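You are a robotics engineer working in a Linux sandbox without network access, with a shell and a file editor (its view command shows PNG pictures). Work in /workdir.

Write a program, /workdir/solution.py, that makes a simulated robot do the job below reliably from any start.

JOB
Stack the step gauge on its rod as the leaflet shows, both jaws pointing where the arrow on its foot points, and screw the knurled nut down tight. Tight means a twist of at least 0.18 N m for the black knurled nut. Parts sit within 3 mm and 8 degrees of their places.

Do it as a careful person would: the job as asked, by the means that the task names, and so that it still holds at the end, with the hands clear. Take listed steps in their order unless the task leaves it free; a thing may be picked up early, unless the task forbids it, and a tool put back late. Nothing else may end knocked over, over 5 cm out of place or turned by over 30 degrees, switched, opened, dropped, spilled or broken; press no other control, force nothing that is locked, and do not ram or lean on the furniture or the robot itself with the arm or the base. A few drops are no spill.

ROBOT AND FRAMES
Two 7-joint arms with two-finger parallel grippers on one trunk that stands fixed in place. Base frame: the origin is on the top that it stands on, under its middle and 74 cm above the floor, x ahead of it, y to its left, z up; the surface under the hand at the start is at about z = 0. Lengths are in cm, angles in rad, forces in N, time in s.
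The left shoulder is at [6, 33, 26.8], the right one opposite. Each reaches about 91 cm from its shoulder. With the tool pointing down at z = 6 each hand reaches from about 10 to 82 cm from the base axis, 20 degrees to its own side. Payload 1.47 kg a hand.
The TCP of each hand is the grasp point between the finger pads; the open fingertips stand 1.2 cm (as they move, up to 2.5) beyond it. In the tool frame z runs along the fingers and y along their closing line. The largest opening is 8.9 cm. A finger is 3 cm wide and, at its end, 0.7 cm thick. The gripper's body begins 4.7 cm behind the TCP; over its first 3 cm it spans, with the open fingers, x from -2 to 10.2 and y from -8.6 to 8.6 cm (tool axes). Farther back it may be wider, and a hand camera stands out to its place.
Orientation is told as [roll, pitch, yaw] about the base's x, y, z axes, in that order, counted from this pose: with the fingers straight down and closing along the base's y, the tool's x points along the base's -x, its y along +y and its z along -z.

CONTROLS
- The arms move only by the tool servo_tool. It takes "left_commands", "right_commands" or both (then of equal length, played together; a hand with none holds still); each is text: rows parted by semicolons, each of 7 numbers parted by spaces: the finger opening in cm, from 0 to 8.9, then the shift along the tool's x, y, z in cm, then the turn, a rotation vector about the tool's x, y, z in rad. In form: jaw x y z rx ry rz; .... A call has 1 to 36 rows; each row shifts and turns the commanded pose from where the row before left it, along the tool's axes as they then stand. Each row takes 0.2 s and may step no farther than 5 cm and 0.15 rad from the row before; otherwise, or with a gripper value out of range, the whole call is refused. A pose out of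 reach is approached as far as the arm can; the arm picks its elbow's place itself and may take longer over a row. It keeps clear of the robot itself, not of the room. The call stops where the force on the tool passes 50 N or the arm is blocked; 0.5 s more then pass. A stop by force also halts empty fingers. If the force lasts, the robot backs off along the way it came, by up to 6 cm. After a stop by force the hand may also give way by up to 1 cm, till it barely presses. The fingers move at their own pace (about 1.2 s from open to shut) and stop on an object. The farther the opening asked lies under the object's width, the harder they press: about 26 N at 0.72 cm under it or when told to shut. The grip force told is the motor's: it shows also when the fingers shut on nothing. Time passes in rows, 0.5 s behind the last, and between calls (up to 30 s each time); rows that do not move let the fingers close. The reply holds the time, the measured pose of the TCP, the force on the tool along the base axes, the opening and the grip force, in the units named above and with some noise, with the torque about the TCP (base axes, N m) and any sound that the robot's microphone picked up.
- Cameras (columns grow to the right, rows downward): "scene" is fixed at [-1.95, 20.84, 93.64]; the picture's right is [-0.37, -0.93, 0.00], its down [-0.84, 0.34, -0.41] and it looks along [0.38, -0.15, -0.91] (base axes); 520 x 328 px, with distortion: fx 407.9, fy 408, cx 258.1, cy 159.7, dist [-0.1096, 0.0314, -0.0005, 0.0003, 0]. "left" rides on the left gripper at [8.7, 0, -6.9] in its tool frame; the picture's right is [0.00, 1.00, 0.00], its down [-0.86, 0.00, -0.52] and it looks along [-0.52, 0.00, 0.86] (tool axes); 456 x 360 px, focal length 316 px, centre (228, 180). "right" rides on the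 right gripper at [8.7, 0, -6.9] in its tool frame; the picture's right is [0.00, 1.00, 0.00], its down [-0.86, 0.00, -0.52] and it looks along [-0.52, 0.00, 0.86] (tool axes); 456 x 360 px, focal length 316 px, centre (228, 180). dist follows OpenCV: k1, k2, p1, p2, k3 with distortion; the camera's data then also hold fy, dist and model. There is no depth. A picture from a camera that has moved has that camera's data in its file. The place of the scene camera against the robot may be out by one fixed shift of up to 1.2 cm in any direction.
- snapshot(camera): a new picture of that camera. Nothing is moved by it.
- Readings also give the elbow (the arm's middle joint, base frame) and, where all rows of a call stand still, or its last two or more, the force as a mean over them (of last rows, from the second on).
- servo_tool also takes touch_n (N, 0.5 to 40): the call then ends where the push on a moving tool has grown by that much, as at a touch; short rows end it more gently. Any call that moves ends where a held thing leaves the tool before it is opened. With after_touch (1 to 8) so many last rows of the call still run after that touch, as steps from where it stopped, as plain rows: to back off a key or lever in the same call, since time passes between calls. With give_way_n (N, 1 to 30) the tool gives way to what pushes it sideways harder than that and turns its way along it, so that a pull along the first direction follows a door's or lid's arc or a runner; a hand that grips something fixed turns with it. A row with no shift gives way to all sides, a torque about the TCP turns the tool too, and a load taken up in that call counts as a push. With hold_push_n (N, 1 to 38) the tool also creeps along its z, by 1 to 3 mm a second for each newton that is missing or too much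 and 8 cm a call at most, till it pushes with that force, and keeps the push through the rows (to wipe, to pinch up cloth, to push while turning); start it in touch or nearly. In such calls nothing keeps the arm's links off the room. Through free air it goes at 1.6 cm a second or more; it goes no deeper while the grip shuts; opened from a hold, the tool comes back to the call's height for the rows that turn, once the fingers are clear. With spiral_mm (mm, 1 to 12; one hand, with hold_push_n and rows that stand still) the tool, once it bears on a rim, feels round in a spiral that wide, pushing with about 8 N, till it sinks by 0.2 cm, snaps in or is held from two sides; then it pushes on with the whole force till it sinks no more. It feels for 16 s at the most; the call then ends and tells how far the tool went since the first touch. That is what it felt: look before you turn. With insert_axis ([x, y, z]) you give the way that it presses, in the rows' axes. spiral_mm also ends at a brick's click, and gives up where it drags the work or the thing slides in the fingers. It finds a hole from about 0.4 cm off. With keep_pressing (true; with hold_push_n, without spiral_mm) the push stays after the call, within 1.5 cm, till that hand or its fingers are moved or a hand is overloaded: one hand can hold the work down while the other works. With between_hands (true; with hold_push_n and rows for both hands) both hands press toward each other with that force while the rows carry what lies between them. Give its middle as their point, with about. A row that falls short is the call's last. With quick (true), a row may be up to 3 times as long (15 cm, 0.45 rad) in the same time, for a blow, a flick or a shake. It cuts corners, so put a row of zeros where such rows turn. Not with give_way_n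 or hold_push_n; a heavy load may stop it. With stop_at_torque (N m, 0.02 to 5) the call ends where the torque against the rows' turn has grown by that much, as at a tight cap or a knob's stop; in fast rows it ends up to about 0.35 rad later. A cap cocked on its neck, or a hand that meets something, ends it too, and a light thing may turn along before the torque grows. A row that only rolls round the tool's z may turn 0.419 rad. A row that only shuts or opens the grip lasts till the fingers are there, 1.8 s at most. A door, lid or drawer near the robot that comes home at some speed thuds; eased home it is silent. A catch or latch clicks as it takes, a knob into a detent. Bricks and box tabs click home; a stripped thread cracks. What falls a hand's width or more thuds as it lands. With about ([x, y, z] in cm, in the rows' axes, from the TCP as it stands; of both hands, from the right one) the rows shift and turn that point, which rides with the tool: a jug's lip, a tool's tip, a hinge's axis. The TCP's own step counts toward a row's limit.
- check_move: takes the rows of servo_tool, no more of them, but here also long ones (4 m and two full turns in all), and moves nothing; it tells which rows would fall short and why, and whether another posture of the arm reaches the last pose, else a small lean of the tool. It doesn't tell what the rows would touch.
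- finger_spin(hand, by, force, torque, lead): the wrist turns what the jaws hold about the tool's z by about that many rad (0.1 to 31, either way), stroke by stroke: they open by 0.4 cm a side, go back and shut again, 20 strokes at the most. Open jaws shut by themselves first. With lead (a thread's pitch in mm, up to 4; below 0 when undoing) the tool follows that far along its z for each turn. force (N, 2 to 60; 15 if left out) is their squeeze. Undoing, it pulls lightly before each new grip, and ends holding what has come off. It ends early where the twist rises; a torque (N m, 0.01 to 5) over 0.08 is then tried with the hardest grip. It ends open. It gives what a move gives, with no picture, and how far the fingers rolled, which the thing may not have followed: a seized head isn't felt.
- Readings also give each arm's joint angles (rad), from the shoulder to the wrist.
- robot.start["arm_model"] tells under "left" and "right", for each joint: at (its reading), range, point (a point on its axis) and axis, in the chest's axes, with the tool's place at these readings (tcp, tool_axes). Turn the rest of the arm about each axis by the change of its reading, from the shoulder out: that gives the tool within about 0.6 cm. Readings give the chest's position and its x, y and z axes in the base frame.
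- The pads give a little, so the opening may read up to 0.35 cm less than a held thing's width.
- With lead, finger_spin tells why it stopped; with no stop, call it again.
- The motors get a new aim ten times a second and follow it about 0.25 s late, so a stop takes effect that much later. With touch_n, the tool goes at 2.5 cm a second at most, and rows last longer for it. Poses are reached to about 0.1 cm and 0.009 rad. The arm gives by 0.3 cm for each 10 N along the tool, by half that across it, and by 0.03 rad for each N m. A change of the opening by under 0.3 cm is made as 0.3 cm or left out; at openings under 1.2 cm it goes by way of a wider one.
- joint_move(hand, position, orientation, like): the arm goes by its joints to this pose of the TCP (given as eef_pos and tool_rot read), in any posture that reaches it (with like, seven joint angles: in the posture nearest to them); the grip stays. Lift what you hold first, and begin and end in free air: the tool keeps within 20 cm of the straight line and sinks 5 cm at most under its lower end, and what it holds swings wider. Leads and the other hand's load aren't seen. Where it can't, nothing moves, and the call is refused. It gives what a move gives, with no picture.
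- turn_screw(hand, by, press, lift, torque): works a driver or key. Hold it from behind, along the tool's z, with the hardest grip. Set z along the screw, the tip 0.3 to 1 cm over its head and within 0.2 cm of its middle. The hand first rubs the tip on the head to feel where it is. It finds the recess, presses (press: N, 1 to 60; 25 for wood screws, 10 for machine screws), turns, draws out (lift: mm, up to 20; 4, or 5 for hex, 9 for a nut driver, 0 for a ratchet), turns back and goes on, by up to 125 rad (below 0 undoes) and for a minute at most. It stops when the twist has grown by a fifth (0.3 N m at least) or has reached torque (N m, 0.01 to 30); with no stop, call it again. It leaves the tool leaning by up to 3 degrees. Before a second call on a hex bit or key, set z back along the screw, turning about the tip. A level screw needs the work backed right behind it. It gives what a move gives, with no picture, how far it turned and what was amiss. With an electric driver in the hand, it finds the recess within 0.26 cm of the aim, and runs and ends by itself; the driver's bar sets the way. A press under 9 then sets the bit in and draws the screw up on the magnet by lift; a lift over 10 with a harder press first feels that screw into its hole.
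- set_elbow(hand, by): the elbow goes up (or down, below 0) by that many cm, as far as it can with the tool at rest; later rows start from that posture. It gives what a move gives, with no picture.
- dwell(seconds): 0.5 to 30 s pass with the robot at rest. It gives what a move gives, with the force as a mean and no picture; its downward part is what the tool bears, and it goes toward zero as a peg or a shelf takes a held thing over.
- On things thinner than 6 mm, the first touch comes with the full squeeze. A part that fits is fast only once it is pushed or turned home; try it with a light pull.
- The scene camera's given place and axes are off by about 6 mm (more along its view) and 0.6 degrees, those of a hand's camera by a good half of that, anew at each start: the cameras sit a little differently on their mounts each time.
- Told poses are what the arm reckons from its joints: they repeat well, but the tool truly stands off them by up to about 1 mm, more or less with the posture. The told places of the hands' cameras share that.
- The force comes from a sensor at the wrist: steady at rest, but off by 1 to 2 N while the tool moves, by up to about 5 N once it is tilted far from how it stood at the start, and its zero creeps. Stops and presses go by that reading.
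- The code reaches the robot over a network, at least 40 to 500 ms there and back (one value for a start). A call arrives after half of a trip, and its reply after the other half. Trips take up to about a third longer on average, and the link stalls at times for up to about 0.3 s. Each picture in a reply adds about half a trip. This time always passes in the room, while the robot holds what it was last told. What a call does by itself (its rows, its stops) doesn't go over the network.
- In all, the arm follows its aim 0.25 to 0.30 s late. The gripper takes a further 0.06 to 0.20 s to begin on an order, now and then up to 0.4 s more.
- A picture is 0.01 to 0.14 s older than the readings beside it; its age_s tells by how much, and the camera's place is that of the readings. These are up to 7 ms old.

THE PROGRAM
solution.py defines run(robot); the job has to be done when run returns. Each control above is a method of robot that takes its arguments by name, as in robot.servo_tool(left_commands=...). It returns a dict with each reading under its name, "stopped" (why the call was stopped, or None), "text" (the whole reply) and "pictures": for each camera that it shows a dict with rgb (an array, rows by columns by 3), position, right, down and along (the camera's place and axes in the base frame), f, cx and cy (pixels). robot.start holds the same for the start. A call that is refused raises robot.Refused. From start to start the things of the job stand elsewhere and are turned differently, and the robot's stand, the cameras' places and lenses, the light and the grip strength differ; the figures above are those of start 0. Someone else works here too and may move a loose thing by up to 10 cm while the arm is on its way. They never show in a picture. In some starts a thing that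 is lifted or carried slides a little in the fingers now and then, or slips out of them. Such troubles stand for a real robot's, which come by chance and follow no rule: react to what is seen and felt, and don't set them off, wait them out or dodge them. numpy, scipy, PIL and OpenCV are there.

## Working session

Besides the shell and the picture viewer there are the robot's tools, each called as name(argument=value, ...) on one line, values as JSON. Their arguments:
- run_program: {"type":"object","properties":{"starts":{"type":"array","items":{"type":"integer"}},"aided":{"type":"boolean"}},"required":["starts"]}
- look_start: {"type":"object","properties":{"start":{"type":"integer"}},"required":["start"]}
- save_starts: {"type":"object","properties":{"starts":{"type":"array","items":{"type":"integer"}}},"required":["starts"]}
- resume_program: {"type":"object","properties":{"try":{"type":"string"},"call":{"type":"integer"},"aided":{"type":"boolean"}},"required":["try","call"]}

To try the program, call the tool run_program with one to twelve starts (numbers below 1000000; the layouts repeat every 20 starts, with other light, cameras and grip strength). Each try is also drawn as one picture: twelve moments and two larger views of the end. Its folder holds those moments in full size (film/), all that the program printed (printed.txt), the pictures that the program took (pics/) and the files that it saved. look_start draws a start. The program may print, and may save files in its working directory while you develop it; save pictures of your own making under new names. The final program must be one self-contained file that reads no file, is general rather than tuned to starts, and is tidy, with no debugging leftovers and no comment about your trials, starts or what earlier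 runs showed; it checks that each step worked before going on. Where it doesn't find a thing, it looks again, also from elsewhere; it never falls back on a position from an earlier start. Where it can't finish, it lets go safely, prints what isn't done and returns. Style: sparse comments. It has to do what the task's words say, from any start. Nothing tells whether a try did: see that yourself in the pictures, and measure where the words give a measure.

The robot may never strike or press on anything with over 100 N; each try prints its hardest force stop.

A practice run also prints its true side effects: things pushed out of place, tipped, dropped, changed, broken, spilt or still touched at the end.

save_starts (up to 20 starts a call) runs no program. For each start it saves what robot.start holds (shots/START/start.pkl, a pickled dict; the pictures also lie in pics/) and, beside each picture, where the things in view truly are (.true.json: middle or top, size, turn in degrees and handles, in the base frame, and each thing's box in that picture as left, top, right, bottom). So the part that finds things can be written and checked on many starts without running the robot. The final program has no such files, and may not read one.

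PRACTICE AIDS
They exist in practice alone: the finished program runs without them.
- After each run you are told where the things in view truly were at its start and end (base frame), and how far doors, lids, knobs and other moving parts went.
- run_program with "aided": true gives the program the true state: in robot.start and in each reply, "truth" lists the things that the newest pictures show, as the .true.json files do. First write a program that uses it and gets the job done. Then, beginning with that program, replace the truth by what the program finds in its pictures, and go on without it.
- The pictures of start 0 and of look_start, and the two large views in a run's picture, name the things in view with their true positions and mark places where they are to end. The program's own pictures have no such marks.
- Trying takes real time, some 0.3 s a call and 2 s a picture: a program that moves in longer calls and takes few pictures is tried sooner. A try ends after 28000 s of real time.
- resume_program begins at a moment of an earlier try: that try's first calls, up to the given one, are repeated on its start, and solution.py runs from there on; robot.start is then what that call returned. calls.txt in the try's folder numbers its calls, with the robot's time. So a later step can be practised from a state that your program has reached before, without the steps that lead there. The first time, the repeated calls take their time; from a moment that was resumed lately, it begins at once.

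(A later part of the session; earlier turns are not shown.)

```bash
cd /workdir; cat src/35_rig.py src/40_plan.py
```

```text
CRUISE = 22.0
DRAWN_IN = ((-0.4, 2.5), (-0.5, 2.05))


def viewing_pose(target, azimuth, elevation, distance):
    """The tool pose whose camera looks at target."""
    R = turn(Z * azimuth) @ turn(Y * (elevation - rad(58.9))) @ TOOL_DOWN
    return Pose(target - R @ (distance * CAMERA_AXES[:, 2] + CAMERA_AT), R)


def viewpoints(arms, target, azimuth, elevation, distance, swings=(0, 0.25, -0.25, 0.5, -0.5, 0.8, -0.8)):
    """Cost, arm and tool pose for the wanted look at target and for others like it."""
    changes = itertools.product(swings, (0, 0.2, 0.4, -0.25, -0.45), (0, 4, 9, 15), enumerate(arms))
    return [(abs(swing) + 1.5 * abs(steeper) + 0.08 * farther + 1.2 * rank, arm,
             viewing_pose(target, azimuth + swing, elevation + steeper, distance + farther))
            for swing, steeper, farther, (rank, arm) in changes if elevation + steeper < 1.6]


class Rig:
    """Moves the arms, keeping them clear of each other and of what is known of the room."""

    def __init__(self, robot, obstacles):
        self.robot, self.obstacles = robot, obstacles
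        self.arms = [Arm(name, robot.start) for name in HANDS]
        self.parked, self.dead_ends = set(), []

    def other(self, arm):
        return self.arms[arm is self.arms[0]]

    def call(self, control, **arguments):
        reply = getattr(self.robot, control)(**arguments)
        for arm in self.arms:
            arm.read(reply)
        return reply

    def elbow_room(self, arm, q, boxes, room, other_q):
        """A measure, about in cm, of the room that links and hand have to the rest of the robot and to things."""
        balls, radii = arm.links(q)
        other, hand = self.other(arm), boxes.at(arm.forward(q)[0])
        far, far_radii = other.links(other_q)
        far_hand = other.boxes().at(other.forward(other_q)[0])
        gaps = [5 * (np.minimum(room.depth(balls[5:]), balls[5:, 2]) - radii[5:] - 0.8),
                hand.depth(balls[:9]) - radii[:9], hand.gaps(far_hand + TRUNK, 8), [12 * (3.35 - q[3])],
                np.linalg.norm(balls[-5:, None] - balls[:8], axis=2) - radii[-5:, None] - radii[:8] + 2.5,
                np.linalg.norm(balls[:, None] - far, axis=2) - radii[:, None] - far_radii - 4.0,
                hand.depth(far) - far_radii - 4.5, (far_hand + TRUNK).depth(balls[5:]) - radii[5:]]
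        return min(np.min(g) for g in gaps)

    def posture(self, arm, goal, boxes, rise=np.zeros(3), need=5.5):
        """Joint angles for goal shifted by rise, from which the tool can go straight to goal."""
        room, other_q = self.obstacles(), self.rest(self.other(arm))[1]
        for q in arm.postures(goal):
            for share in np.linspace(0, 1, 1 + int(np.ceil(np.linalg.norm(rise) / 7))):
                q = arm.inverse(goal.shifted(share * rise), q)
                if q is None or abs(q[2]) > 1.45 or self.elbow_room(arm, q, boxes, room, other_q) < need:
                    break
            else:
                return q
        return None

    def rest(self, arm):
        goal = Pose([24, arm.side * 60, 36], turn(Z * arm.side * 2.6) @ TOOL_DOWN)
        if arm.rest is None:
            arm.rest = next(arm.postures(goal))
        return goal, arm.rest

    def park(self, arm):
        if arm not in self.parked:
            self.follow(arm, *self.rest(arm))
            self.parked.add(arm)

    def risk(self, arm, start, end, room):
        """What it costs that the joints' way from start to end comes near things; infinite if too near."""
        boxes, other_q = arm.boxes(), self.other(arm).q
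        way = np.linspace(start, end, 3 + int(np.abs(end - start)[:6].max() / 0.03 + abs(end - start)[6] / 0.12))
        poses = [arm.forward(q)[0] for q in way]
        gaps = clearance(boxes, [t.p for t in poses], [t.R for t in poses], room, 3.0)
        ends = gaps[[0, -1]].min()
        if gaps.min() < min(1.5, ends - 0.2):
            return np.inf
        first, *between, last = [self.elbow_room(arm, q, boxes, room, other_q) for q in (start, *way[2:-1:4], end)]
        least = min(first, last, *between)
        if least < min(0.0, first - 1.0, last - 1.0):
            return np.inf
        squeezed = [min(first, last, ample) - min(least, ample) for ample in (5.0, 2.5)]
        return 1.5 * (ends - gaps.min()) + 0.5 * squeezed[0] + 3 * squeezed[1]

    def waypoints(self, arm, end):
        """Postures above where the arm is, above where it goes, nearer to its own side, and drawn in."""
        stops = []
        for q in (arm.q, end):
            pose = arm.forward(q)[0]
            homeward = 12 * unit(([36, arm.side * 33, 0] - pose.p) * [1, 1, 0])
            shifts = [(height - pose.p[2]) * Z for height in (CRUISE - 3, CRUISE + 1, 29, 37) if pose.p[2] < height - 1]
            shifts.append(homeward + max(0.0, CRUISE + 1 - pose.p[2]) * Z)
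            stops += [arm.inverse(pose.shifted(shift), q, margin=0) for shift in shifts]
        ends = [(-arm.side * heading(arm.forward(q)[1][5] - arm.points[0]), q[6]) for q in (arm.q, end)]
        for share, roll in itertools.product((0, 0.35, 0.65, 1), (ends[0][1], ends[1][1])):
            swing = (1 - share) * ends[0][0] + share * ends[1][0]
            stops += [np.array([swing, lift, 0, bend, 0, np.pi - lift - bend, roll]) for lift, bend in DRAWN_IN]
        return [q for q in stops if q is not None and all(np.abs(q - dead).max() > 0.1 for dead in self.dead_ends)]

    def route(self, arm, q):
        """The cheapest free way to the joint angles q through the waypoints. A long way keeps high."""
        room, stops = self.obstacles(), np.array([arm.q, q, *self.waypoints(arm, q)])
        p = np.array([arm.forward(stop)[0].p for stop in stops])
        apart, turned = np.linalg.norm((p[:, None] - p)[..., :2], axis=2), np.abs(stops[:, None] - stops)
        cost = 0.6 + np.linalg.norm(turned * [1, 1, 0.6, 1, 0.4, 0.6, 0.15], axis=2)
        low, far = np.minimum(p[:, None, 2], p[:, 2]), (apart > 14) | (turned[..., :6].max(2) > 0.8) & (apart > 1)
        cost += 3 * (far & (low < CRUISE))
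        cost[far & (low < CRUISE - 4)], checked = np.inf, set()
        while len(checked) < 120:
            total, before = csgraph.dijkstra(cost, indices=1, return_predecessors=True)
            if np.isinf(total[0]):
                break
            route = [0]
            while route[-1] != 1:
                route.append(before[route[-1]])
            way = next((way for way in zip(route, route[1:]) if way not in checked), None)
            if way is None:
                return stops[route[1:]]
            checked |= {way, way[::-1]}
            cost[way] = cost[way[::-1]] = cost[way] + self.risk(arm, *stops[list(way)], room)
        raise Unreachable(f"no free way for the {arm.name} arm")

    def follow(self, arm, goal, q):
        for _ in range(4):
            stops = self.route(arm, q)
            for k, stop in enumerate(stops, 1):
                if not self.reach(arm, goal if k == len(stops) else arm.forward(stop)[0], stop):
                    self.dead_ends.append(stop)
                    break
            else:
                return
            if k == len(stops) == 1:
                break
        raise Unreachable(f"the {arm.name} arm fell short")

    def reach(self, arm, goal, q):
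        """Goes by the joints to goal; where the robot refuses that, the tool is led along the same path."""
        try:
            for stop in arm.legs(arm.q, q)[:-1]:
                self.jump(arm, arm.forward(stop)[0], stop)
            self.jump(arm, goal, q)
        except self.robot.Refused:
            way = np.linspace(arm.q, q, 2 + int(np.abs(q - arm.q).max() / 0.3))[1:-1]
            arrived = all(self.slide(arm, pose, 3) for pose in [arm.forward(stop)[0] for stop in way] + [goal])
            if arm.held:
                arm.feel_held()
            return arrived
        return True

    def jump(self, arm, goal, q):
        angles = Rotation.from_matrix(goal.R @ TOOL_DOWN).as_euler("xyz")
        reply = self.call("joint_move", hand=arm.name, position=(goal.p - arm.offset).tolist(),
                          orientation=angles.tolist(), like=q.tolist())
        self.parked.discard(arm)
        arm.aim = goal
        if reply["stopped"] or np.linalg.norm(arm.pose.p - goal.p) > 0.6:
            arm.aim = arm.pose
            if arm.held:
                arm.feel_held()
            raise Trouble(f"the {arm.name} arm was stopped on its way: {reply['stopped']}")

    def travel(self, arm, goal, q):
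        self.park(self.other(arm))
        self.follow(arm, goal, q)

    def rows(self, arm, goal, step):
        shift, twist = goal.p - arm.aim.p, turn_of(arm.aim.R.T @ goal.R)
        n = int(np.clip(np.ceil(max(np.linalg.norm(shift) / step, np.linalg.norm(twist) / 0.1)), 1, 36))
        rows = [[arm.opening, *((arm.aim.R @ turn(twist * i / n)).T @ shift / n), *(twist / n)] for i in range(n)]
        return {arm.name + "_commands": "; ".join(" ".join(f"{v:.5f}" for v in row) for row in rows)}

    def slide(self, arm, goal, step=1.5, **options):
        """Moves the tool straight to goal; tells whether it got there."""
        self.parked.discard(arm)
        reply = self.call("servo_tool", **self.rows(arm, goal, step), **options)
        miss = goal.inverse() @ arm.pose
        arrived = not reply["stopped"] and np.linalg.norm(miss.p) < 0.6 and np.linalg.norm(turn_of(miss.R)) < 0.08
        arm.aim = goal if arrived else arm.pose
        return arrived

    def press(self, arm, goal):
        """Moves the tool a short way and returns the force at rest there."""
        self.call("servo_tool", **self.rows(arm, goal, 0.3))
        arm.aim = goal
        return arm.force

    def grip(self, arm, opening):
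        arm.opening = float(np.clip(opening, 0, 8.9))
        self.slide(arm, arm.aim)

    def picture(self, arm):
        """Takes a picture, and keeps the arm's readings in line with the place that is told for its camera."""
        view = View(self.robot.snapshot(camera=arm.name)["pictures"][arm.name], arm)
        drift = np.clip(view.tool.p - arm.pose.p, -0.2, 0.2) / 2
        arm.offset, arm.pose, arm.aim = arm.offset + drift, arm.pose.shifted(drift), arm.aim.shifted(drift)
        return view

    def look(self, options):
        """A picture from the cheapest viewpoint that a hand can get to, or None."""
        room, tries = self.obstacles() + TABLE_LAYER, 0
        for _, arm, goal in sorted(options, key=lambda option: option[0]):
            boxes = arm.boxes()
            q = self.posture(arm, goal, boxes, need=4.5) if clearance(boxes, goal.p, goal.R, room)[0] > 1.5 else None
            if q is not None and tries < 4:
                try:
                    self.travel(arm, goal, q)
                    return self.picture(arm)
                except Unreachable:
                    tries += 1
        return None


# Choosing grips. A grip is the pose of the tool in the part's frame.

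LEAST_GAP = 0.14
RELEASE = 0.8
PICK_RISE = 6.0
ROD_RISE = 2.5
SHORTFALL = 0.2


def pitch(R):
    """The lean of the tool about its closing line, above zero with the camera on the upper side."""
    return np.arctan2(R[..., 2, 0], -R[..., 2, 2])


def lean_cost(lean):
    return np.where(lean > 0, 0.6, 1.6) * lean ** 2


def pinches(part, up):
    """Ways to close on a part: line, width, and the middle and half sides of the patch that the pads may bear on."""
    top, zero = part.height / 2, np.zeros(3)
    if part.form == "block":
        return [(X, 2.4, zero, top * Z, 1.2 * Y), (Y, 2.4, zero, top * Z, 1.2 * X),
                (Z, part.height, zero, 1.2 * X, 1.2 * Y)]
    if part.form == "jaw":
        return [(Y, 2.4, -X, top * Z, 2.2 * X), (X, 6.4, -2 * X, top * Z, 0.6 * Y), (Z, 1.0, -1.6 * X, Y, 2.8 * X)]
    level = turn(Z * (heading(up) + np.pi / 2))
    return [(level @ turn(Z * a) @ X, 2 * part.outline[0, 0], part.hub / 2 * Z, (top - part.hub / 2) * Z, zero)
            for a in np.arange(8) * np.pi / 8] + [(Z, part.height, zero, 0.65 * level @ Y, 0.65 * level @ X)]


def closing_lines(line, up, askew):
    """The pinch's own line; or level ones near it, to which the closing fingers turn the part."""
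    if abs(line @ up) > (0.8 if askew else 0.6):
        return []
    level = unit(line - up * (line @ up))
    lines = [turn(up * a) @ level for a in rad([0, 7, -7, 14, -14])] if askew else [line]
    return lines + [-y for y in lines]


def crowding(span, p, R, room, least=LEAST_GAP, ample=0.7):
    """Cost of the hand's nearness to things at these poses, infinite where it does not fit."""
    cost = np.full(len(p), np.inf)
    for w in np.unique(span):
        i = np.flatnonzero(span == w)
        i = i[clearance(hand_boxes(w, RELEASE), p[i], R[i], room, 0.2) > least]
        cost[i] = 3 * (ample - clearance(hand_boxes(w, RELEASE + 0.3), p[i] + 0.55 * Z, R[i], room, ample))
    return cost


class Grips:
    """Many grips on one part: tool poses, the part's width in them, the span that it needs before, and costs."""

    def __init__(self, part, p, R, width, span, cost):
        self.part = part
        self.p, self.R, self.width, self.span, self.cost = map(np.array, (p, R, width, span, cost))

    def __getitem__(self, i):
        return Grips(self.part, self.p[i], self.R[i], self.width[i], self.span[i], self.cost[i])


def grips_on(thing, room, step, askew, spared):
    """All grips with which a hand fits round the part where it lies, opened less than usual by spared."""
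    part, up = thing.kind, thing.pose.R[2]
    floor, rows = (part.corners @ up).min(), []
    grid = np.array(list(itertools.product(np.linspace(-0.9, 0.9, 10), np.linspace(-0.92, 0.92, 8))))
    sideways, heights = np.array(list(itertools.product(np.arange(-3.3, 3.31, step), (0.2, 0.4, 0.7, 1, 1.4, 1.8, 2.3)))).T
    for line, width, middle, u, v in pinches(part, up):
        area = 4 * np.linalg.norm(u) * (np.linalg.norm(v) or 0.8)
        patches = middle + grid @ [u, v] + np.array([line, -line])[:, None] * width / 2
        for y in closing_lines(line, up, askew):
            span = (round(max(width, np.ptp(patches @ y)), 1) if askew else width) - spared
            rising = unit(up - y * (y @ up))
            bulge = np.zeros(3) if v.any() else 0.3 * np.cross(y, Z)
            for z in turn(rad(np.arange(0, 360, 10))[:, None] * y) @ (up if askew else unit(u)):
                x = np.cross(y, z)
                lean = np.arctan2(x @ up, -z @ up)
                if not (abs(lean) < rad(25) if askew else rad(-36) < lean < rad(66)):
                    continue
                tip = middle + sideways[:, None] * np.cross(y, rising)
                wanted = floor + heights + 1.55 * abs(x @ up) + width / 2 * abs(y @ up)
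                tip = tip + ((wanted - tip @ up) / (rising @ up))[:, None] * rising
                across, along = ((patches @ axis)[:, None] - (tip @ axis)[:, None] for axis in (x, z))
                inside = (np.abs(across) < 1.45 - abs(bulge @ x)) & (along < -0.1 - abs(bulge @ z)) & (along > -3.6)
                hold = area * inside.mean(2).min(0)
                bearing = inside[0] @ (patches.mean(0)) / np.maximum(inside[0].sum(1), 1)[:, None]
                cost = 1.5 / np.maximum(hold, 0.1) + 0.3 * np.linalg.norm(bearing - 0.85 * part.middle, axis=1)
                cost += 0.15 * np.abs((middle - tip) @ x) + lean_cost(lean) + 4 * abs(y @ up)
                cost += 5 * np.linalg.norm(np.cross(y, line)) + 1.5 * (width > 5)
                rows += [(tip[i] - fingertip(width) * z, np.c_[x, y, z], width, span, cost[i])
                         for i in np.flatnonzero(hold > 0.55)]
    if not rows:
        return None
    grips = Grips(part, *zip(*rows))
    grips.cost += crowding(grips.span, thing.pose(grips.p), thing.pose.R @ grips.R, room)
    return grips[np.isfinite(grips.cost)]


def mountings(grips, seat, room, held):
    """Cost, grip and tool pose for each way to bring the part to its seat; less room will do once it is held."""
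    part = grips.part
    turns = seat.R @ part.symmetries[::2 if part.form == "round" else 1]
    i, k = np.mgrid[:len(grips.p), :len(turns)].reshape(2, -1)
    p, R = seat.p + (turns[k] @ grips.p[i, :, None])[..., 0], turns[k] @ grips.R[i]
    cost = grips.cost[i] + pitch(R) ** 2
    usable = (np.abs(R[:, 2, 1]) < 0.05) & (np.abs(pitch(R)) < rad(38)) & (grips.width[i] < 3)
    best = np.flatnonzero(usable)[np.argsort(cost[usable])][:8000]
    spare, least = (SHORTFALL * (part is not JAW), 0.02) if held else (0.0, LEAST_GAP)
    cost = cost[best] + crowding(grips.width[i[best]], p[best] + spare * Z, R[best], room, least, 0.35)
    return [(c, i[j], Pose(p[j], R[j])) for c, j in zip(cost, best) if np.isfinite(c)]


def layings(grips, loosely=False):
    """Cost, grip, tool pose and lie for each way to set the part down at the origin.

    The lie is 0 for upright, 1 for on its side and 2 for upside down. Set down aslant, a part tips onto its face."""
    part, options = grips.part, []
    for lean, width in itertools.product(rad(np.arange(-30, 61, 10)), np.unique(grips.width)):
        R, i = TOOL_DOWN @ turn(lean * Y), np.flatnonzero(grips.width == width)
        lying = R @ np.swapaxes(grips.R[i], 1, 2)
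        up = lying[:, 2]
        tilt = np.arccos(np.clip(up[:, 2] if part.hub else np.abs(up[:, 2]), -1, 1))
        lie = np.where(tilt < part.topple, 0, np.maximum(1, np.round(tilt / (np.pi / 2))))
        flank = {"block": np.abs(up[:, :2]).max(1), "jaw": np.abs(up[:, 1]), "round": np.sin(tilt)}[part.form]
        slant = np.where(lie == 1, np.arccos(np.minimum(flank, 1)), np.abs(tilt - lie * np.pi / 2))
        p = (lying @ (grips.p[i] - part.middle)[..., None])[..., 0]
        p[:, 2] -= (up @ (part.corners - part.middle).T).min(1)
        drop = np.maximum(0.2 + 20 - clearance(hand_boxes(width, RELEASE), 20 * Z, R, Boxes(), 30)[0] - p[:, 2], 0)
        cost = grips.cost[i] + lean_cost(lean) + np.where(lie == 0, 3, 9) * slant + 4 * drop
        usable = loosely | np.where(lie == 0, drop < 0.9, (drop < 0.2 + part.hub * 2) & (slant < 0.1 + part.hub / 2))
        options += [(cost[j], i[j], Pose(p[j] + drop[j] * Z, R), lie[j]) for j in np.flatnonzero(usable)]
    return options


def openness(points, things):
    """How much room there is around points on the table, and whether each lies well on a board."""
    points = points * [1, 1, 0] + Z
    boards = solids([t for t in things if t.kind is BOARD])
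    on_board = boards.grown([-3.5, -3.5, 0]).depth(points) < 0
    low = solids([t for t in things if isinstance(t.kind, Part)]).depth(points)
    high = (solids([t for t in things if t.kind in (FOOT, LEAFLET, BENCH)]) + BASES).depth(points)
    return np.minimum(np.minimum(low, 0.7 * high), np.where(on_board, 9, boards.depth(points) + 1)), on_board


def free_spots(near, arm, things, count=3):
    """Roomy places on the table or on a board for setting a part down."""
    grid = table_grid(np.arange(18, 56, 1.5), np.arange(-54, 55, 1.5), 0)
    free, on_board = openness(grid, things)
    reach = np.linalg.norm(grid[:, :2] - arm.points[0, :2], axis=1)
    merit = np.minimum(free, 8) - 0.05 * np.linalg.norm(grid - near, axis=1) - 0.3 * np.abs(reach - np.clip(reach, 38, 50))
    for _ in range(count):
        best = merit.argmax()
        yield grid[best] + BOARD_TOP * on_board[best] * Z
        merit[np.linalg.norm(grid - grid[best], axis=1) < 12] = -np.inf


def free_shifts(thing, others):
    """Straight ways along which a part can slide on what it lies on, those that end in the open first."""
    floor = ground(others, thing.middle)
    walls = solids([t for t in others if t.kind is not BOARD or not floor]).grown([0, 0, -0.05]) + BASES
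    shifts = np.array([d * turn(Z * a) @ X for d in (3, 5.5, 8) for a in np.arange(24) * np.pi / 12])
    ends = thing.middle + shifts
    merit = np.minimum(openness(ends, others)[0], 9) - 0.15 * np.linalg.norm(shifts, axis=1) + 0.6 * np.minimum(ends[:, 0], 22)
    for shift in shifts[np.argsort(-merit)]:
        way = np.linspace(0, 1, 9)[:, None] * shift
        gaps = [solids([Thing(thing.kind, thing.pose.shifted(step + 0.1 * Z))]).gaps(walls).min() for step in way]
        if (min(gaps) > min(gaps[0] - 0.05, 0.5)
                and all(ground(others, thing.middle + step + unit(shift)) >= floor for step in way)):
            yield shift


def rise_of(tool):
    """The way up from a grip, in the plane of the pads."""
    return PICK_RISE * unit(Z - tool.R[:, 1] * tool.R[2, 1])


def way_out_gap(boxes, tool, room):
    p = tool.p + np.linspace(0, 1, 9)[:, None] * rise_of(tool)
    return clearance(boxes, p, [tool.R] * len(p), room, 1.0).min()


class Target:
    """A tool pose for picking or placing, with the way up from it and the joint angles up there."""

    def __init__(self, arm, tool, rise, q, mounts=False):
        self.arm, self.tool, self.rise, self.q, self.mounts = arm, tool, rise, q, mounts


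class Planner:
    """Finds grips and places for one part among the other things; seat is its place on the rod.

    lies tells how the part lay each time that it was set down so far."""

    def __init__(self, rig, part, others, seat, lies):
        self.rig, self.part, self.others, self.seat = rig, part, others, seat
        self.worst_lie = lies[-1] - 1 if lies else 2
        self.spin = 2.0 * (len(lies) - len(set(lies)) + (lies[-1:] == [0]))
        self.room, self.postures, self.spots = solids(others) + BASES, {}, {}

    def target(self, arm, tool, boxes, rise, need, mounts=False):
        key = (arm, need, *np.round(tool.R.ravel() * 4), *np.round(tool.p / 5))
        if self.postures.get(key, True) is not None:
            self.postures[key] = self.rig.posture(arm, tool, boxes, rise, need)
        return None if self.postures[key] is None else Target(arm, tool, rise, self.postures[key], mounts)

    def options(self, grips, arms, held, loosely):
        """Grips with a use for them, the best first: onto the rod, else to a free place and nearer to upright."""
        uses = [(cost + 3 + 6 * lie + 20 * (lie > self.worst_lie), i, tool, False)
                for cost, i, tool, lie in layings(grips, loosely)]
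        uses += [] if loosely else [(*m, True) for m in mountings(grips, self.seat, self.room, held)]
        hands = [(0.7 * rank + extra, arm, need) for rank, arm in enumerate(arms) for extra, need in ((0, 5.5), (2.5, 2.0))]
        for k in np.argsort(np.array([u[0] for u in uses])[:, None] + [h[0] for h in hands], axis=None):
            yield *uses[k // len(hands)][1:], *hands[k % len(hands)][1:]

    def place(self, grip, tool, mounts, arm, need, near):
        boxes = hand_boxes(grip.width, RELEASE) + self.part.solid.at(Pose(grip.p, grip.R).inverse())
        if mounts:
            return self.target(arm, tool, boxes, Z * (ROD_TOP + ROD_RISE + self.part.height / 2 - self.seat.p[2]), need, True)
        if arm not in self.spots:
            self.spots[arm] = list(free_spots(near.p, arm, self.others))
        yaws = heading(near.R[:, 1]) - np.pi / 2 + self.spin + rad([0, 30, -30, 60, -60, 90, -90, 120, -120, 150, -150, 180])
        tools = [Pose(spot, turn(Z * yaw)) @ tool for spot in self.spots[arm] for yaw in yaws]
        gaps = clearance(boxes, [t.p + 0.8 * Z for t in tools], [t.R for t in tools], self.room)
        targets = (self.target(arm, t, boxes, PICK_RISE * Z, need) for t, gap in zip(tools, gaps) if gap > 0.7)
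        return next(filter(None, targets), None)

    def picks(self, thing, offered):
        """Grips that the robot can reach and use, each with its target, unlike those offered before."""
        arms = sorted(self.rig.arms, key=lambda arm: arm.side * (self.seat.p[1] - thing.pose.p[1]))
        for step, askew, spared in ((0.3, False, 0), (0.1, False, 0), (0.1, True, 0), (0.1, False, 0.35), (0.1, True, 0.35)):
            grips = grips_on(thing, self.room, step, askew, spared)
            for i, tool, mounts, arm, need in self.options(grips, arms, False, askew) if grips else ():
                grip = grips[i]
                pick = thing.pose @ Pose(grip.p, grip.R)
                key = (arm, *np.round(pick.R.ravel() * 2), *np.round(pick.p / 3))
                if key in offered:
                    continue
                target = self.target(arm, pick, hand_boxes(grip.span, 1.5), rise_of(pick), need)
                if (target and way_out_gap(hand_boxes(grip.span, RELEASE), pick, self.room) > LEAST_GAP
                        and self.place(grip, tool, mounts, arm, need, pick)):
                    offered.add(key)
                    yield grip, target

    def places(self, arm, may_mount):
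        """Targets for the part as it sits in the hand."""
        grip = arm.grasp.inverse()
        grips = Grips(self.part, [grip.p], [grip.R], [arm.span], [arm.span], [0.0])
        for loosely in (False, True):
            for _, tool, mounts, _, need in self.options(grips, [arm], True, loosely):
                target = (may_mount or not mounts) and self.place(grips[0], tool, mounts, arm, need, arm.pose)
                if target:
                    yield target

    def drags(self, thing):
        """Targets for the shut fingers on top of the part, each with a shift that draws it into the open."""
        top, boxes = np.array([*thing.middle[:2], thing.pose(self.part.corners)[:, 2].max()]), hand_boxes(0.0)
        for shift in itertools.islice(free_shifts(thing, self.others), 6):
            for lean, yaw in itertools.product(rad([25, 45, 60, 0]), np.arange(12) * np.pi / 6):
                R = turn(Z * yaw) @ TOOL_DOWN @ turn(lean * Y)
                tool = Pose(top - R @ [-1.4 * (lean > 0), 0, fingertip(0.0)], R)
                way = tool.p + 0.4 * Z + np.linspace(0, 1, 5)[:, None] * shift
                if clearance(boxes, np.r_[way, way + 3 * Z, way + PICK_RISE * Z], [R] * 15, self.room).min() > 0.6:
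                    for arm in sorted(self.rig.arms, key=lambda arm: -arm.side * top[1]):
                        target = self.target(arm, tool, boxes, PICK_RISE * Z, 2.0)
                        if target and self.rig.posture(arm, tool, boxes, shift, 2.0) is not None:
                            yield target, shift
```

```bash
cd /workdir; sed -n 1,300p src/50_job.py
```

```text
# The job

UNSEEN = Boxes.spanning([12, 70, -60, 60, 0, 16], [42, 80, -50, 50, 0, 27], [57, 99, -90, 90, 0, 90])
SQUEEZE = 0.8
ROD_TIP = ROD_TOP - 0.15
THREAD_START = 0.6
TIGHT = 0.27
ON_PLATE = table_grid((-4.5, -1.5, 1.5, 4.5), (-2.8, 0, 2.8), PLATE_TOP)
SEARCH = sorted((np.array([0.32 * (i + j % 2 / 2), 0.28 * j, 0]) for i in range(-3, 4) for j in range(-2, 3)),
                key=lambda s: np.hypot(s[0], 1.5 * s[1]))[:17]


def ways_of(shifts, turns=()):
    return np.array([[*s, 0, 0, 0] for s in shifts] + [[0, 0, 0, *t] for t in turns], float).T


def nearest_likeness(part, R):
    """The rotation nearest to R that leaves the part looking the same."""
    S = max(part.symmetries, key=lambda S: np.trace(S.T @ R))
    return S @ turn(Z * turn_of(S.T @ R) * (part.form == "round"))


def between_pads(part, grasp, width):
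    """The part's pose in the tool once the closing pads have turned and centred it."""
    sideways, pivot = turn(X * np.pi / 2), (fingertip(width) - 0.5) * Z
    R = sideways.T @ laid_flat(part, sideways @ grasp.R) @ grasp.R.T if width < 5 else np.eye(3)
    grasp = Pose(pivot - R @ pivot, R) @ grasp
    return grasp.shifted(-Y * grasp(part.middle)[1])


def misplacement(thing, pose):
    """How far a part is from pose, and by what angle."""
    R = pose.R.T @ thing.pose.R
    return np.linalg.norm(thing.pose.p - pose.p), np.linalg.norm(turn_of(nearest_likeness(thing.kind, R).T @ R))


class Scene:
    """What is known of the table, and the looking that tells it."""

    def __init__(self, robot):
        self.rig = Rig(robot, lambda: solids(self.things()) if self.fixtures else UNSEEN)
        self.foot, self.foot_views, self.fixtures, self.loose, self.stacked, self.stale = None, [], [], [], 0, True
        self.first_lenses = [camera_offset(View(robot.start["pictures"][arm.name], arm)) for arm in self.rig.arms]

    def seat(self, index):
        below = sum(part.height for part in STACK[:index])
        return self.foot.pose @ Pose([0, 0, STACK_BASE + below + STACK[index].height / 2])

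    def stack(self):
        return [Thing(STACK[i], self.seat(i)) for i in range(self.stacked)]

    def things(self, but=None):
        return [t for t in self.fixtures + self.stack() + self.loose if t is not but]

    def arms_for(self, point):
        return sorted(self.rig.arms, key=lambda arm: -arm.side * point[1])

    def round_about(self, point, turns, elevation, distance):
        arms = self.arms_for(point)
        azimuth = heading(point - arms[0].points[0])
        views = (self.rig.look(viewpoints(arms, point, azimuth + arms[0].side * k, rad(elevation), distance)) for k in turns)
        return list(filter(None, views))

    def foot_pictures(self, arm):
        point, azimuth = self.foot.pose.p + 8 * Z, heading(self.foot.pose.R[:, 1])
        return list(filter(None, (self.rig.look(viewpoints([arm], point, azimuth + k, rad(52), 24)) for k in (-0.8, 0.8))))

    def find_fixtures(self):
        views = []
        for x, azimuth in ((34, 0.0), (30, 0.7), (38, -0.7)):
            for arm in self.rig.arms[::-1]:
                options = viewpoints([arm], np.array([x, arm.side * 16, 0]), azimuth * arm.side, rad(78), 52)
                views += filter(None, [self.rig.look(options)])
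            if len({view.arm for view in views}) < 2:
                continue
            foot = find_fixture(FOOT, views, np.arange(12, 48), np.arange(-26, 27), rad(np.arange(0, 360, 6)))
            leaflet = find_fixture(LEAFLET, views, np.arange(32, 58), np.arange(-28, 29), rad(np.arange(-110, -69, 2)))
            boards = find_boards(views, [foot, leaflet])
            _log('fixtures', [round(t.score, 1) for t in (foot, leaflet, *boards)])  #D
            if foot.score > 8 and leaflet.score > 20 and min(b.score for b in boards) > 0.6:
                self.foot, self.fixtures = foot, [foot, *boards, leaflet, Thing(BENCH, Pose(leaflet.pose(9.65 * Y)))]
                return views
        raise Missing("the foot, the leaflet and the boards were not all found")

    def survey(self, everywhere=False):
        """Finds the foot, the boards, the leaflet and the parts that are still to be stacked, and checks the cameras."""
        arms = self.rig.arms
        for arm, first in zip(arms, self.first_lenses):
            arm.lens, arm.lens_weight = first
        self.loose, self.foot_views, feet = [], [], []
        views = self.find_fixtures()
        boards, cover = self.fixtures[1:3], hiders(self.stack())
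        for arm, board in zip(self.arms_for(boards[0].pose.p), boards):
            views += self.round_about(board.pose.p + Z, (-0.8, 0.8, 2.35, -2.35), 66, 34)
            close = self.foot_pictures(arm)
            self.foot_views += close
            feet += [settled(self.foot, close, cover)] if close else []
        feet = [t.pose for t in feet if t.share > max(t.share for t in feet) - 0.25]
        if feet:
            self.foot.pose = Pose(np.mean([t.p for t in feet], 0), feet[0].R)
        for point in table_grid((20, 40), (42, 14, -14, -42), 1) if everywhere else ():
            views += self.round_about(point, (-0.8, 0.8), 66, 36)
        fit([self.foot, *boards], views + self.foot_views, (10, 8, 6, 4, 3, 2, 2), cover, arms)
        share = evidence(self.foot, self.foot_views or views, hiders(self.stack()))[1]
        _log('foot share %.2f' % share)  #D
        if share < 0.5:
            raise Missing("the foot was not seen clearly")
        wanted = STACK[self.stacked + any(arm.held for arm in arms):]
        self.loose = find_parts(wanted, views, self.things(), self.foot.pose(ON_PLATE) if everywhere else ())
        fit([self.foot, *boards, *self.loose], views + self.foot_views, (2, 1.5), hiders(self.stack()), arms)
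        self.stale = False
        _log('lens', [a.lens[:3] for a in self.rig.arms]); _cmp('survey', self.foot); _world(self)  #D
        for t in self.loose: _cmp('survey', t)  #D

    def locate(self, part):
        """The loose part of this kind that lies flattest; it is searched for if none is known."""
        for search in (None, False, True):
            if search is not None:
                self.survey(everywhere=search)
            known = [t for t in self.loose if t.kind is part]
            if known:
                return min(known, key=lambda t: t.tilt)
        raise Lost(f"the {part.name} was not found")

    def inspect(self, thing):
        """Looks at a loose part closely from two sides, corrects its pose and returns the pictures."""
        others, spot = self.things(thing), np.array([*thing.middle[:2], BOARD_TOP])
        arms, cover, views = self.arms_for(spot), hiders(others), []
        points, easy = thing.pose(thing.kind.edges[::3, :3]), heading(spot - arms[0].points[0]) + arms[0].side * 1.57
        options = [(cost + 6 * cover.hide(goal(CAMERA_AT), points).mean() + 0.4 * abs(abs(swing) - 0.8), arm, goal)
                   for swing in np.arange(-7, 9) * np.pi / 8
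                   for cost, arm, goal in viewpoints(arms, spot, easy + swing, rad(60), 17, [0])]
        while len(views) < 2 and (view := self.rig.look(options)):
            views.append(view)
            angles = [np.arccos(min(1.0, view.eye.R[:, 2] @ goal.R @ CAMERA_AXES[:, 2])) for _, _, goal in options]
            options = [(cost + 4 * max(0.0, 0.7 - angle), *rest) for (cost, *rest), angle in zip(options, angles) if angle > 0.35]
        if not views:
            raise Trouble(f"no camera gets near the {thing.kind.name}")
        rivals = {t.kind for t in self.loose if (t.kind is JAW) == (thing.kind is JAW)}
        readings = read_spot(spot, rivals, views, others, 7)
        best = max(readings.pop(thing.kind), refined(thing, views, others), key=lambda t: t.score)
        _cmp('inspect', best, len(views), {k.name[:5]: round(t.score, 1) for k, t in readings.items()})  #D
        if best.score < max([2.0] + [t.score - 1.5 for t in readings.values()]) or best.share < 0.42:
            raise Missing(f"the {thing.kind.name} is not where it was")
        if best.ways is FLAT:
            fit([best], views, (2, 1.5), cover, list({v.arm for v in views}))
        thing.pose = best.pose
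        return views

    def fit_held(self, kind, view, grasp, ways, reaches=(8, 6, 4, 3, 2, 1.5)):
        cover, thing = hiders(self.things()), Thing(kind, view.tool @ grasp, ways)
        fit([thing], [view], reaches, cover)
        thing.score, thing.share = evidence(thing, [view], cover)
        return thing

    def fit_slid(self, kind, view):
        """The best fit of a held part that may have slid and swung between the pads."""
        arm, axes = view.arm, view.tool.R.T
        pivot = Pose((fingertip(arm.span) - 0.5) * Z)
        starts = [(pivot @ Pose(R=turn(swing * Y)) @ pivot.inverse() @ arm.grasp).shifted(-slide * axes[:, 2])
                  for slide in (-0.3, 0, 0.4, 0.9) for swing in (0, 0.15, -0.15, 0.35, -0.35)]
        return max((self.fit_held(kind, view, grasp, ways_of(axes, [axes[1]]), (5, 4, 3, 2, 1.5)) for grasp in starts),
                   key=lambda t: t.score)

    def see_taken(self, arm, flat):
        """Measures how the part sits in the fingers that have just shut on it, and notes how it looks there."""
        view = self.rig.picture(arm)
        view.held, line = Boxes(), view.tool.R[:, 1]
        best = self.fit_held(arm.held, view, arm.grasp, ways_of([unit(np.cross(line, Z)), line]))
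        if not flat or best.share < 0.5:
            free = self.fit_slid(arm.held, view)
            best = free if free.score > best.score + 1.0 else best
        if best.share < 0.45:
            best = Thing(arm.held, view.tool @ arm.grasp)
        arm.regrasp(view.tool.inverse() @ best.pose)
        arm.looks = looks_of(best, view, view.tool @ arm.grasp)
        _cmp('taken', best, len(arm.looks.edges), frame=view.tool.R)  #D

    def see_held(self, arm):
        """Takes a picture, and follows the part if it has moved in the fingers."""
        arm.feel_held()
        view = self.rig.picture(arm)
        view.held = Boxes()
        still = self.fit_held(arm.looks, view, arm.grasp, FIXED, ()).share
        _log('DBG', 'still %.2f' % still)  #D
        if still < 0.72:
            marks = np.c_[arm.looks.edges[:, :-1], arm.looks.edges[:, -1] / 4]
            moved = self.fit_slid(Kind(arm.held.name, np.r_[arm.held.edges, marks], Boxes()), view)
            grasp = view.tool.inverse() @ moved.pose
            _log('DBG', 'moved %.2f %.2f' % (self.fit_held(arm.looks, view, grasp, FIXED, ()).share, moved.share))  #D
            if moved.share > 0.45 and self.fit_held(arm.looks, view, grasp, FIXED, ()).share > still + 0.05:
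                arm.regrasp(grasp)
                _log('SLID')  #D
        _cmp('held', Thing(arm.held, view.tool @ arm.grasp), frame=view.tool.R)  #D
        view.held = arm.held.solid.at(view.tool @ arm.grasp)
        return view

    def see_foot(self, view):
        """Corrects the foot's place by a new picture."""
        cover = hiders(self.stack())
        now = settled(self.foot, [view], cover)
        _cmp('foot1', now, now.share, frame=view.tool.R)  #D
        if now.share < 0.55 or np.linalg.norm(now.pose(np.eye(3) * 3) - self.foot.pose(np.eye(3) * 3), axis=1).max() > 0.7:
            raise Missing("the foot is not where it was")
        self.foot_views = self.foot_views[:4] + [view]
        fit([self.foot], self.foot_views, (3, 2, 1.5), cover)
        _cmp('foot', self.foot, frame=view.tool.R)  #D

    def sits(self, index, views, ways=FLAT, above=0.0):
        """Whether the pictures show a part of the stack in its place."""
        seat, stack = self.seat(index).shifted(above * Z), self.stack()
        thing, cover = Thing(STACK[index], seat, ways), hiders([self.foot] + stack[:index] + stack[index + 1:])
        fit([thing], views, (5, 4, 3, 2, 1.5), cover)
        (shift, angle), share = misplacement(thing, seat), evidence(thing, views, cover)[1]
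        _log('sits', STACK[index].name, '%.2f %.1f share %.2f' % (shift, np.degrees(angle), share), thing.pose.p - seat.p)  #D
        return share > 0.4 and shift < 0.3 and angle < rad(5)


class Job:
    """Handles the parts."""

    def __init__(self, robot):
        self.scene = Scene(robot)
        self.rig = self.scene.rig

    def open_wide(self, arm):
        room = self.rig.obstacles()
        fitting = [w for w in (8.9, 7, 5) if clearance(hand_boxes(w), arm.pose.p, arm.pose.R, room)[0] > 0.6]
        self.rig.grip(arm, max(fitting + [arm.opening]))

    def close_on(self, arm, tool, width, name):
        """Lowers the open hand to tool and shuts it on a part of that width; else takes it back."""
        rig, above, opening = self.rig, arm.aim, arm.opening
        if not rig.slide(arm, tool, 0.4, touch_n=4) and np.linalg.norm(arm.pose.p - tool.p) > 0.25:
            rig.slide(arm, above)
            raise Missing(f"the fingers met something on the way to the {name}")
        rig.grip(arm, width - SQUEEZE)
        if not arm.opening + 0.25 < arm.width < width + 0.3:
            rig.grip(arm, opening)
            rig.slide(arm, above)
            raise Missing(f"the fingers missed the {name}")

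    def pick(self, thing, views, grip, target):
        rig, arm, others = self.rig, target.arm, self.scene.things(thing)
        room = solids(others)
        extra = max([RELEASE] + [e for e in (1.3, 1.9) if way_out_gap(hand_boxes(grip.span, e), target.tool, room) > 0.4])
        rig.grip(arm, grip.span + extra)
        rig.travel(arm, target.tool.shifted(target.rise), target.q)
        view = rig.picture(arm)
        again = refined(thing, views + [view], others)
        glimpse = Thing(thing.kind, again.pose)
        fit([glimpse], [view], (4, 3, 2), hiders(others))
        score, share = evidence(glimpse, [view], hiders(others))
        _cmp('hover', again, '%.1f %.2f' % (score, share), glimpse.pose.p - again.pose.p)  #D
        if score < -0.3:
            raise Missing(f"the {thing.kind.name} is not where it was")
        tool = again.pose @ Pose(R=nearest_likeness(thing.kind, again.pose.R.T @ thing.pose.R)) @ Pose(grip.p, grip.R)
        rig.slide(arm, tool.shifted(target.rise))
        self.close_on(arm, tool, grip.width, thing.kind.name)
        self.scene.loose.remove(thing)
        arm.held, arm.span = thing.kind, float(grip.width)
        grasp = Pose(grip.p, grip.R).inverse().shifted((tool.p - arm.pose.p) @ arm.pose.R)
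        arm.grasp = between_pads(arm.held, grasp, arm.span)
        self.scene.see_taken(arm, again.ways is FLAT)
        rig.slide(arm, tool.shifted(target.rise), 1.0)

    def release(self, arm, above):
        self.rig.grip(arm, arm.span + RELEASE)
        arm.held = None
        self.rig.slide(arm, above, 1.2)

    def lay(self, arm, tool):
        """Sets the held part down by touch, with the tool at about this pose."""
        rig, part, fixtures = self.rig, arm.held, self.scene.fixtures
        self.scene.see_held(arm)
        low = tool.shifted(Z * (1.0 - clearance(arm.boxes(), tool.p, tool.R, Boxes(), 99)[0]
                                + ground(fixtures, (tool @ arm.grasp).p)))
        if rig.slide(arm, low, 0.5, touch_n=4):
            rig.slide(arm, low.shifted(-2.0 * Z), 0.07, touch_n=2.5)
        arm.feel_held()
        pose = arm.pose @ arm.grasp
        middle = pose(part.middle)
        self.scene.loose.append(Thing(part, standing(part, laid_flat(part, pose.R), middle, ground(fixtures, middle))))
        self.release(arm, arm.aim.shifted(PICK_RISE * Z))
        self.open_wide(arm)

    def mount(self, arm, tool):
        """Threads the held part on the rod and lowers it to its seat, with the tool turned about as given."""
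        rig, scene, part, index = self.rig, self.scene, arm.held, self.scene.stacked
        spin = Pose(R=nearest_likeness(part, scene.seat(index).R.T @ tool.R @ arm.grasp.R))
        stop, spare = THREAD_START * (part is NUT), SHORTFALL * (part is not JAW)
        tip = ROD_TIP + part.height / 2 - scene.seat(index).p[2] - stop

        def tool_at(height):
            return (scene.seat(index) @ spin @ arm.grasp.inverse()).shifted((height + stop) * Z)

        for height in (1.2, 0.7):
            scene.see_foot(scene.see_held(arm))
```

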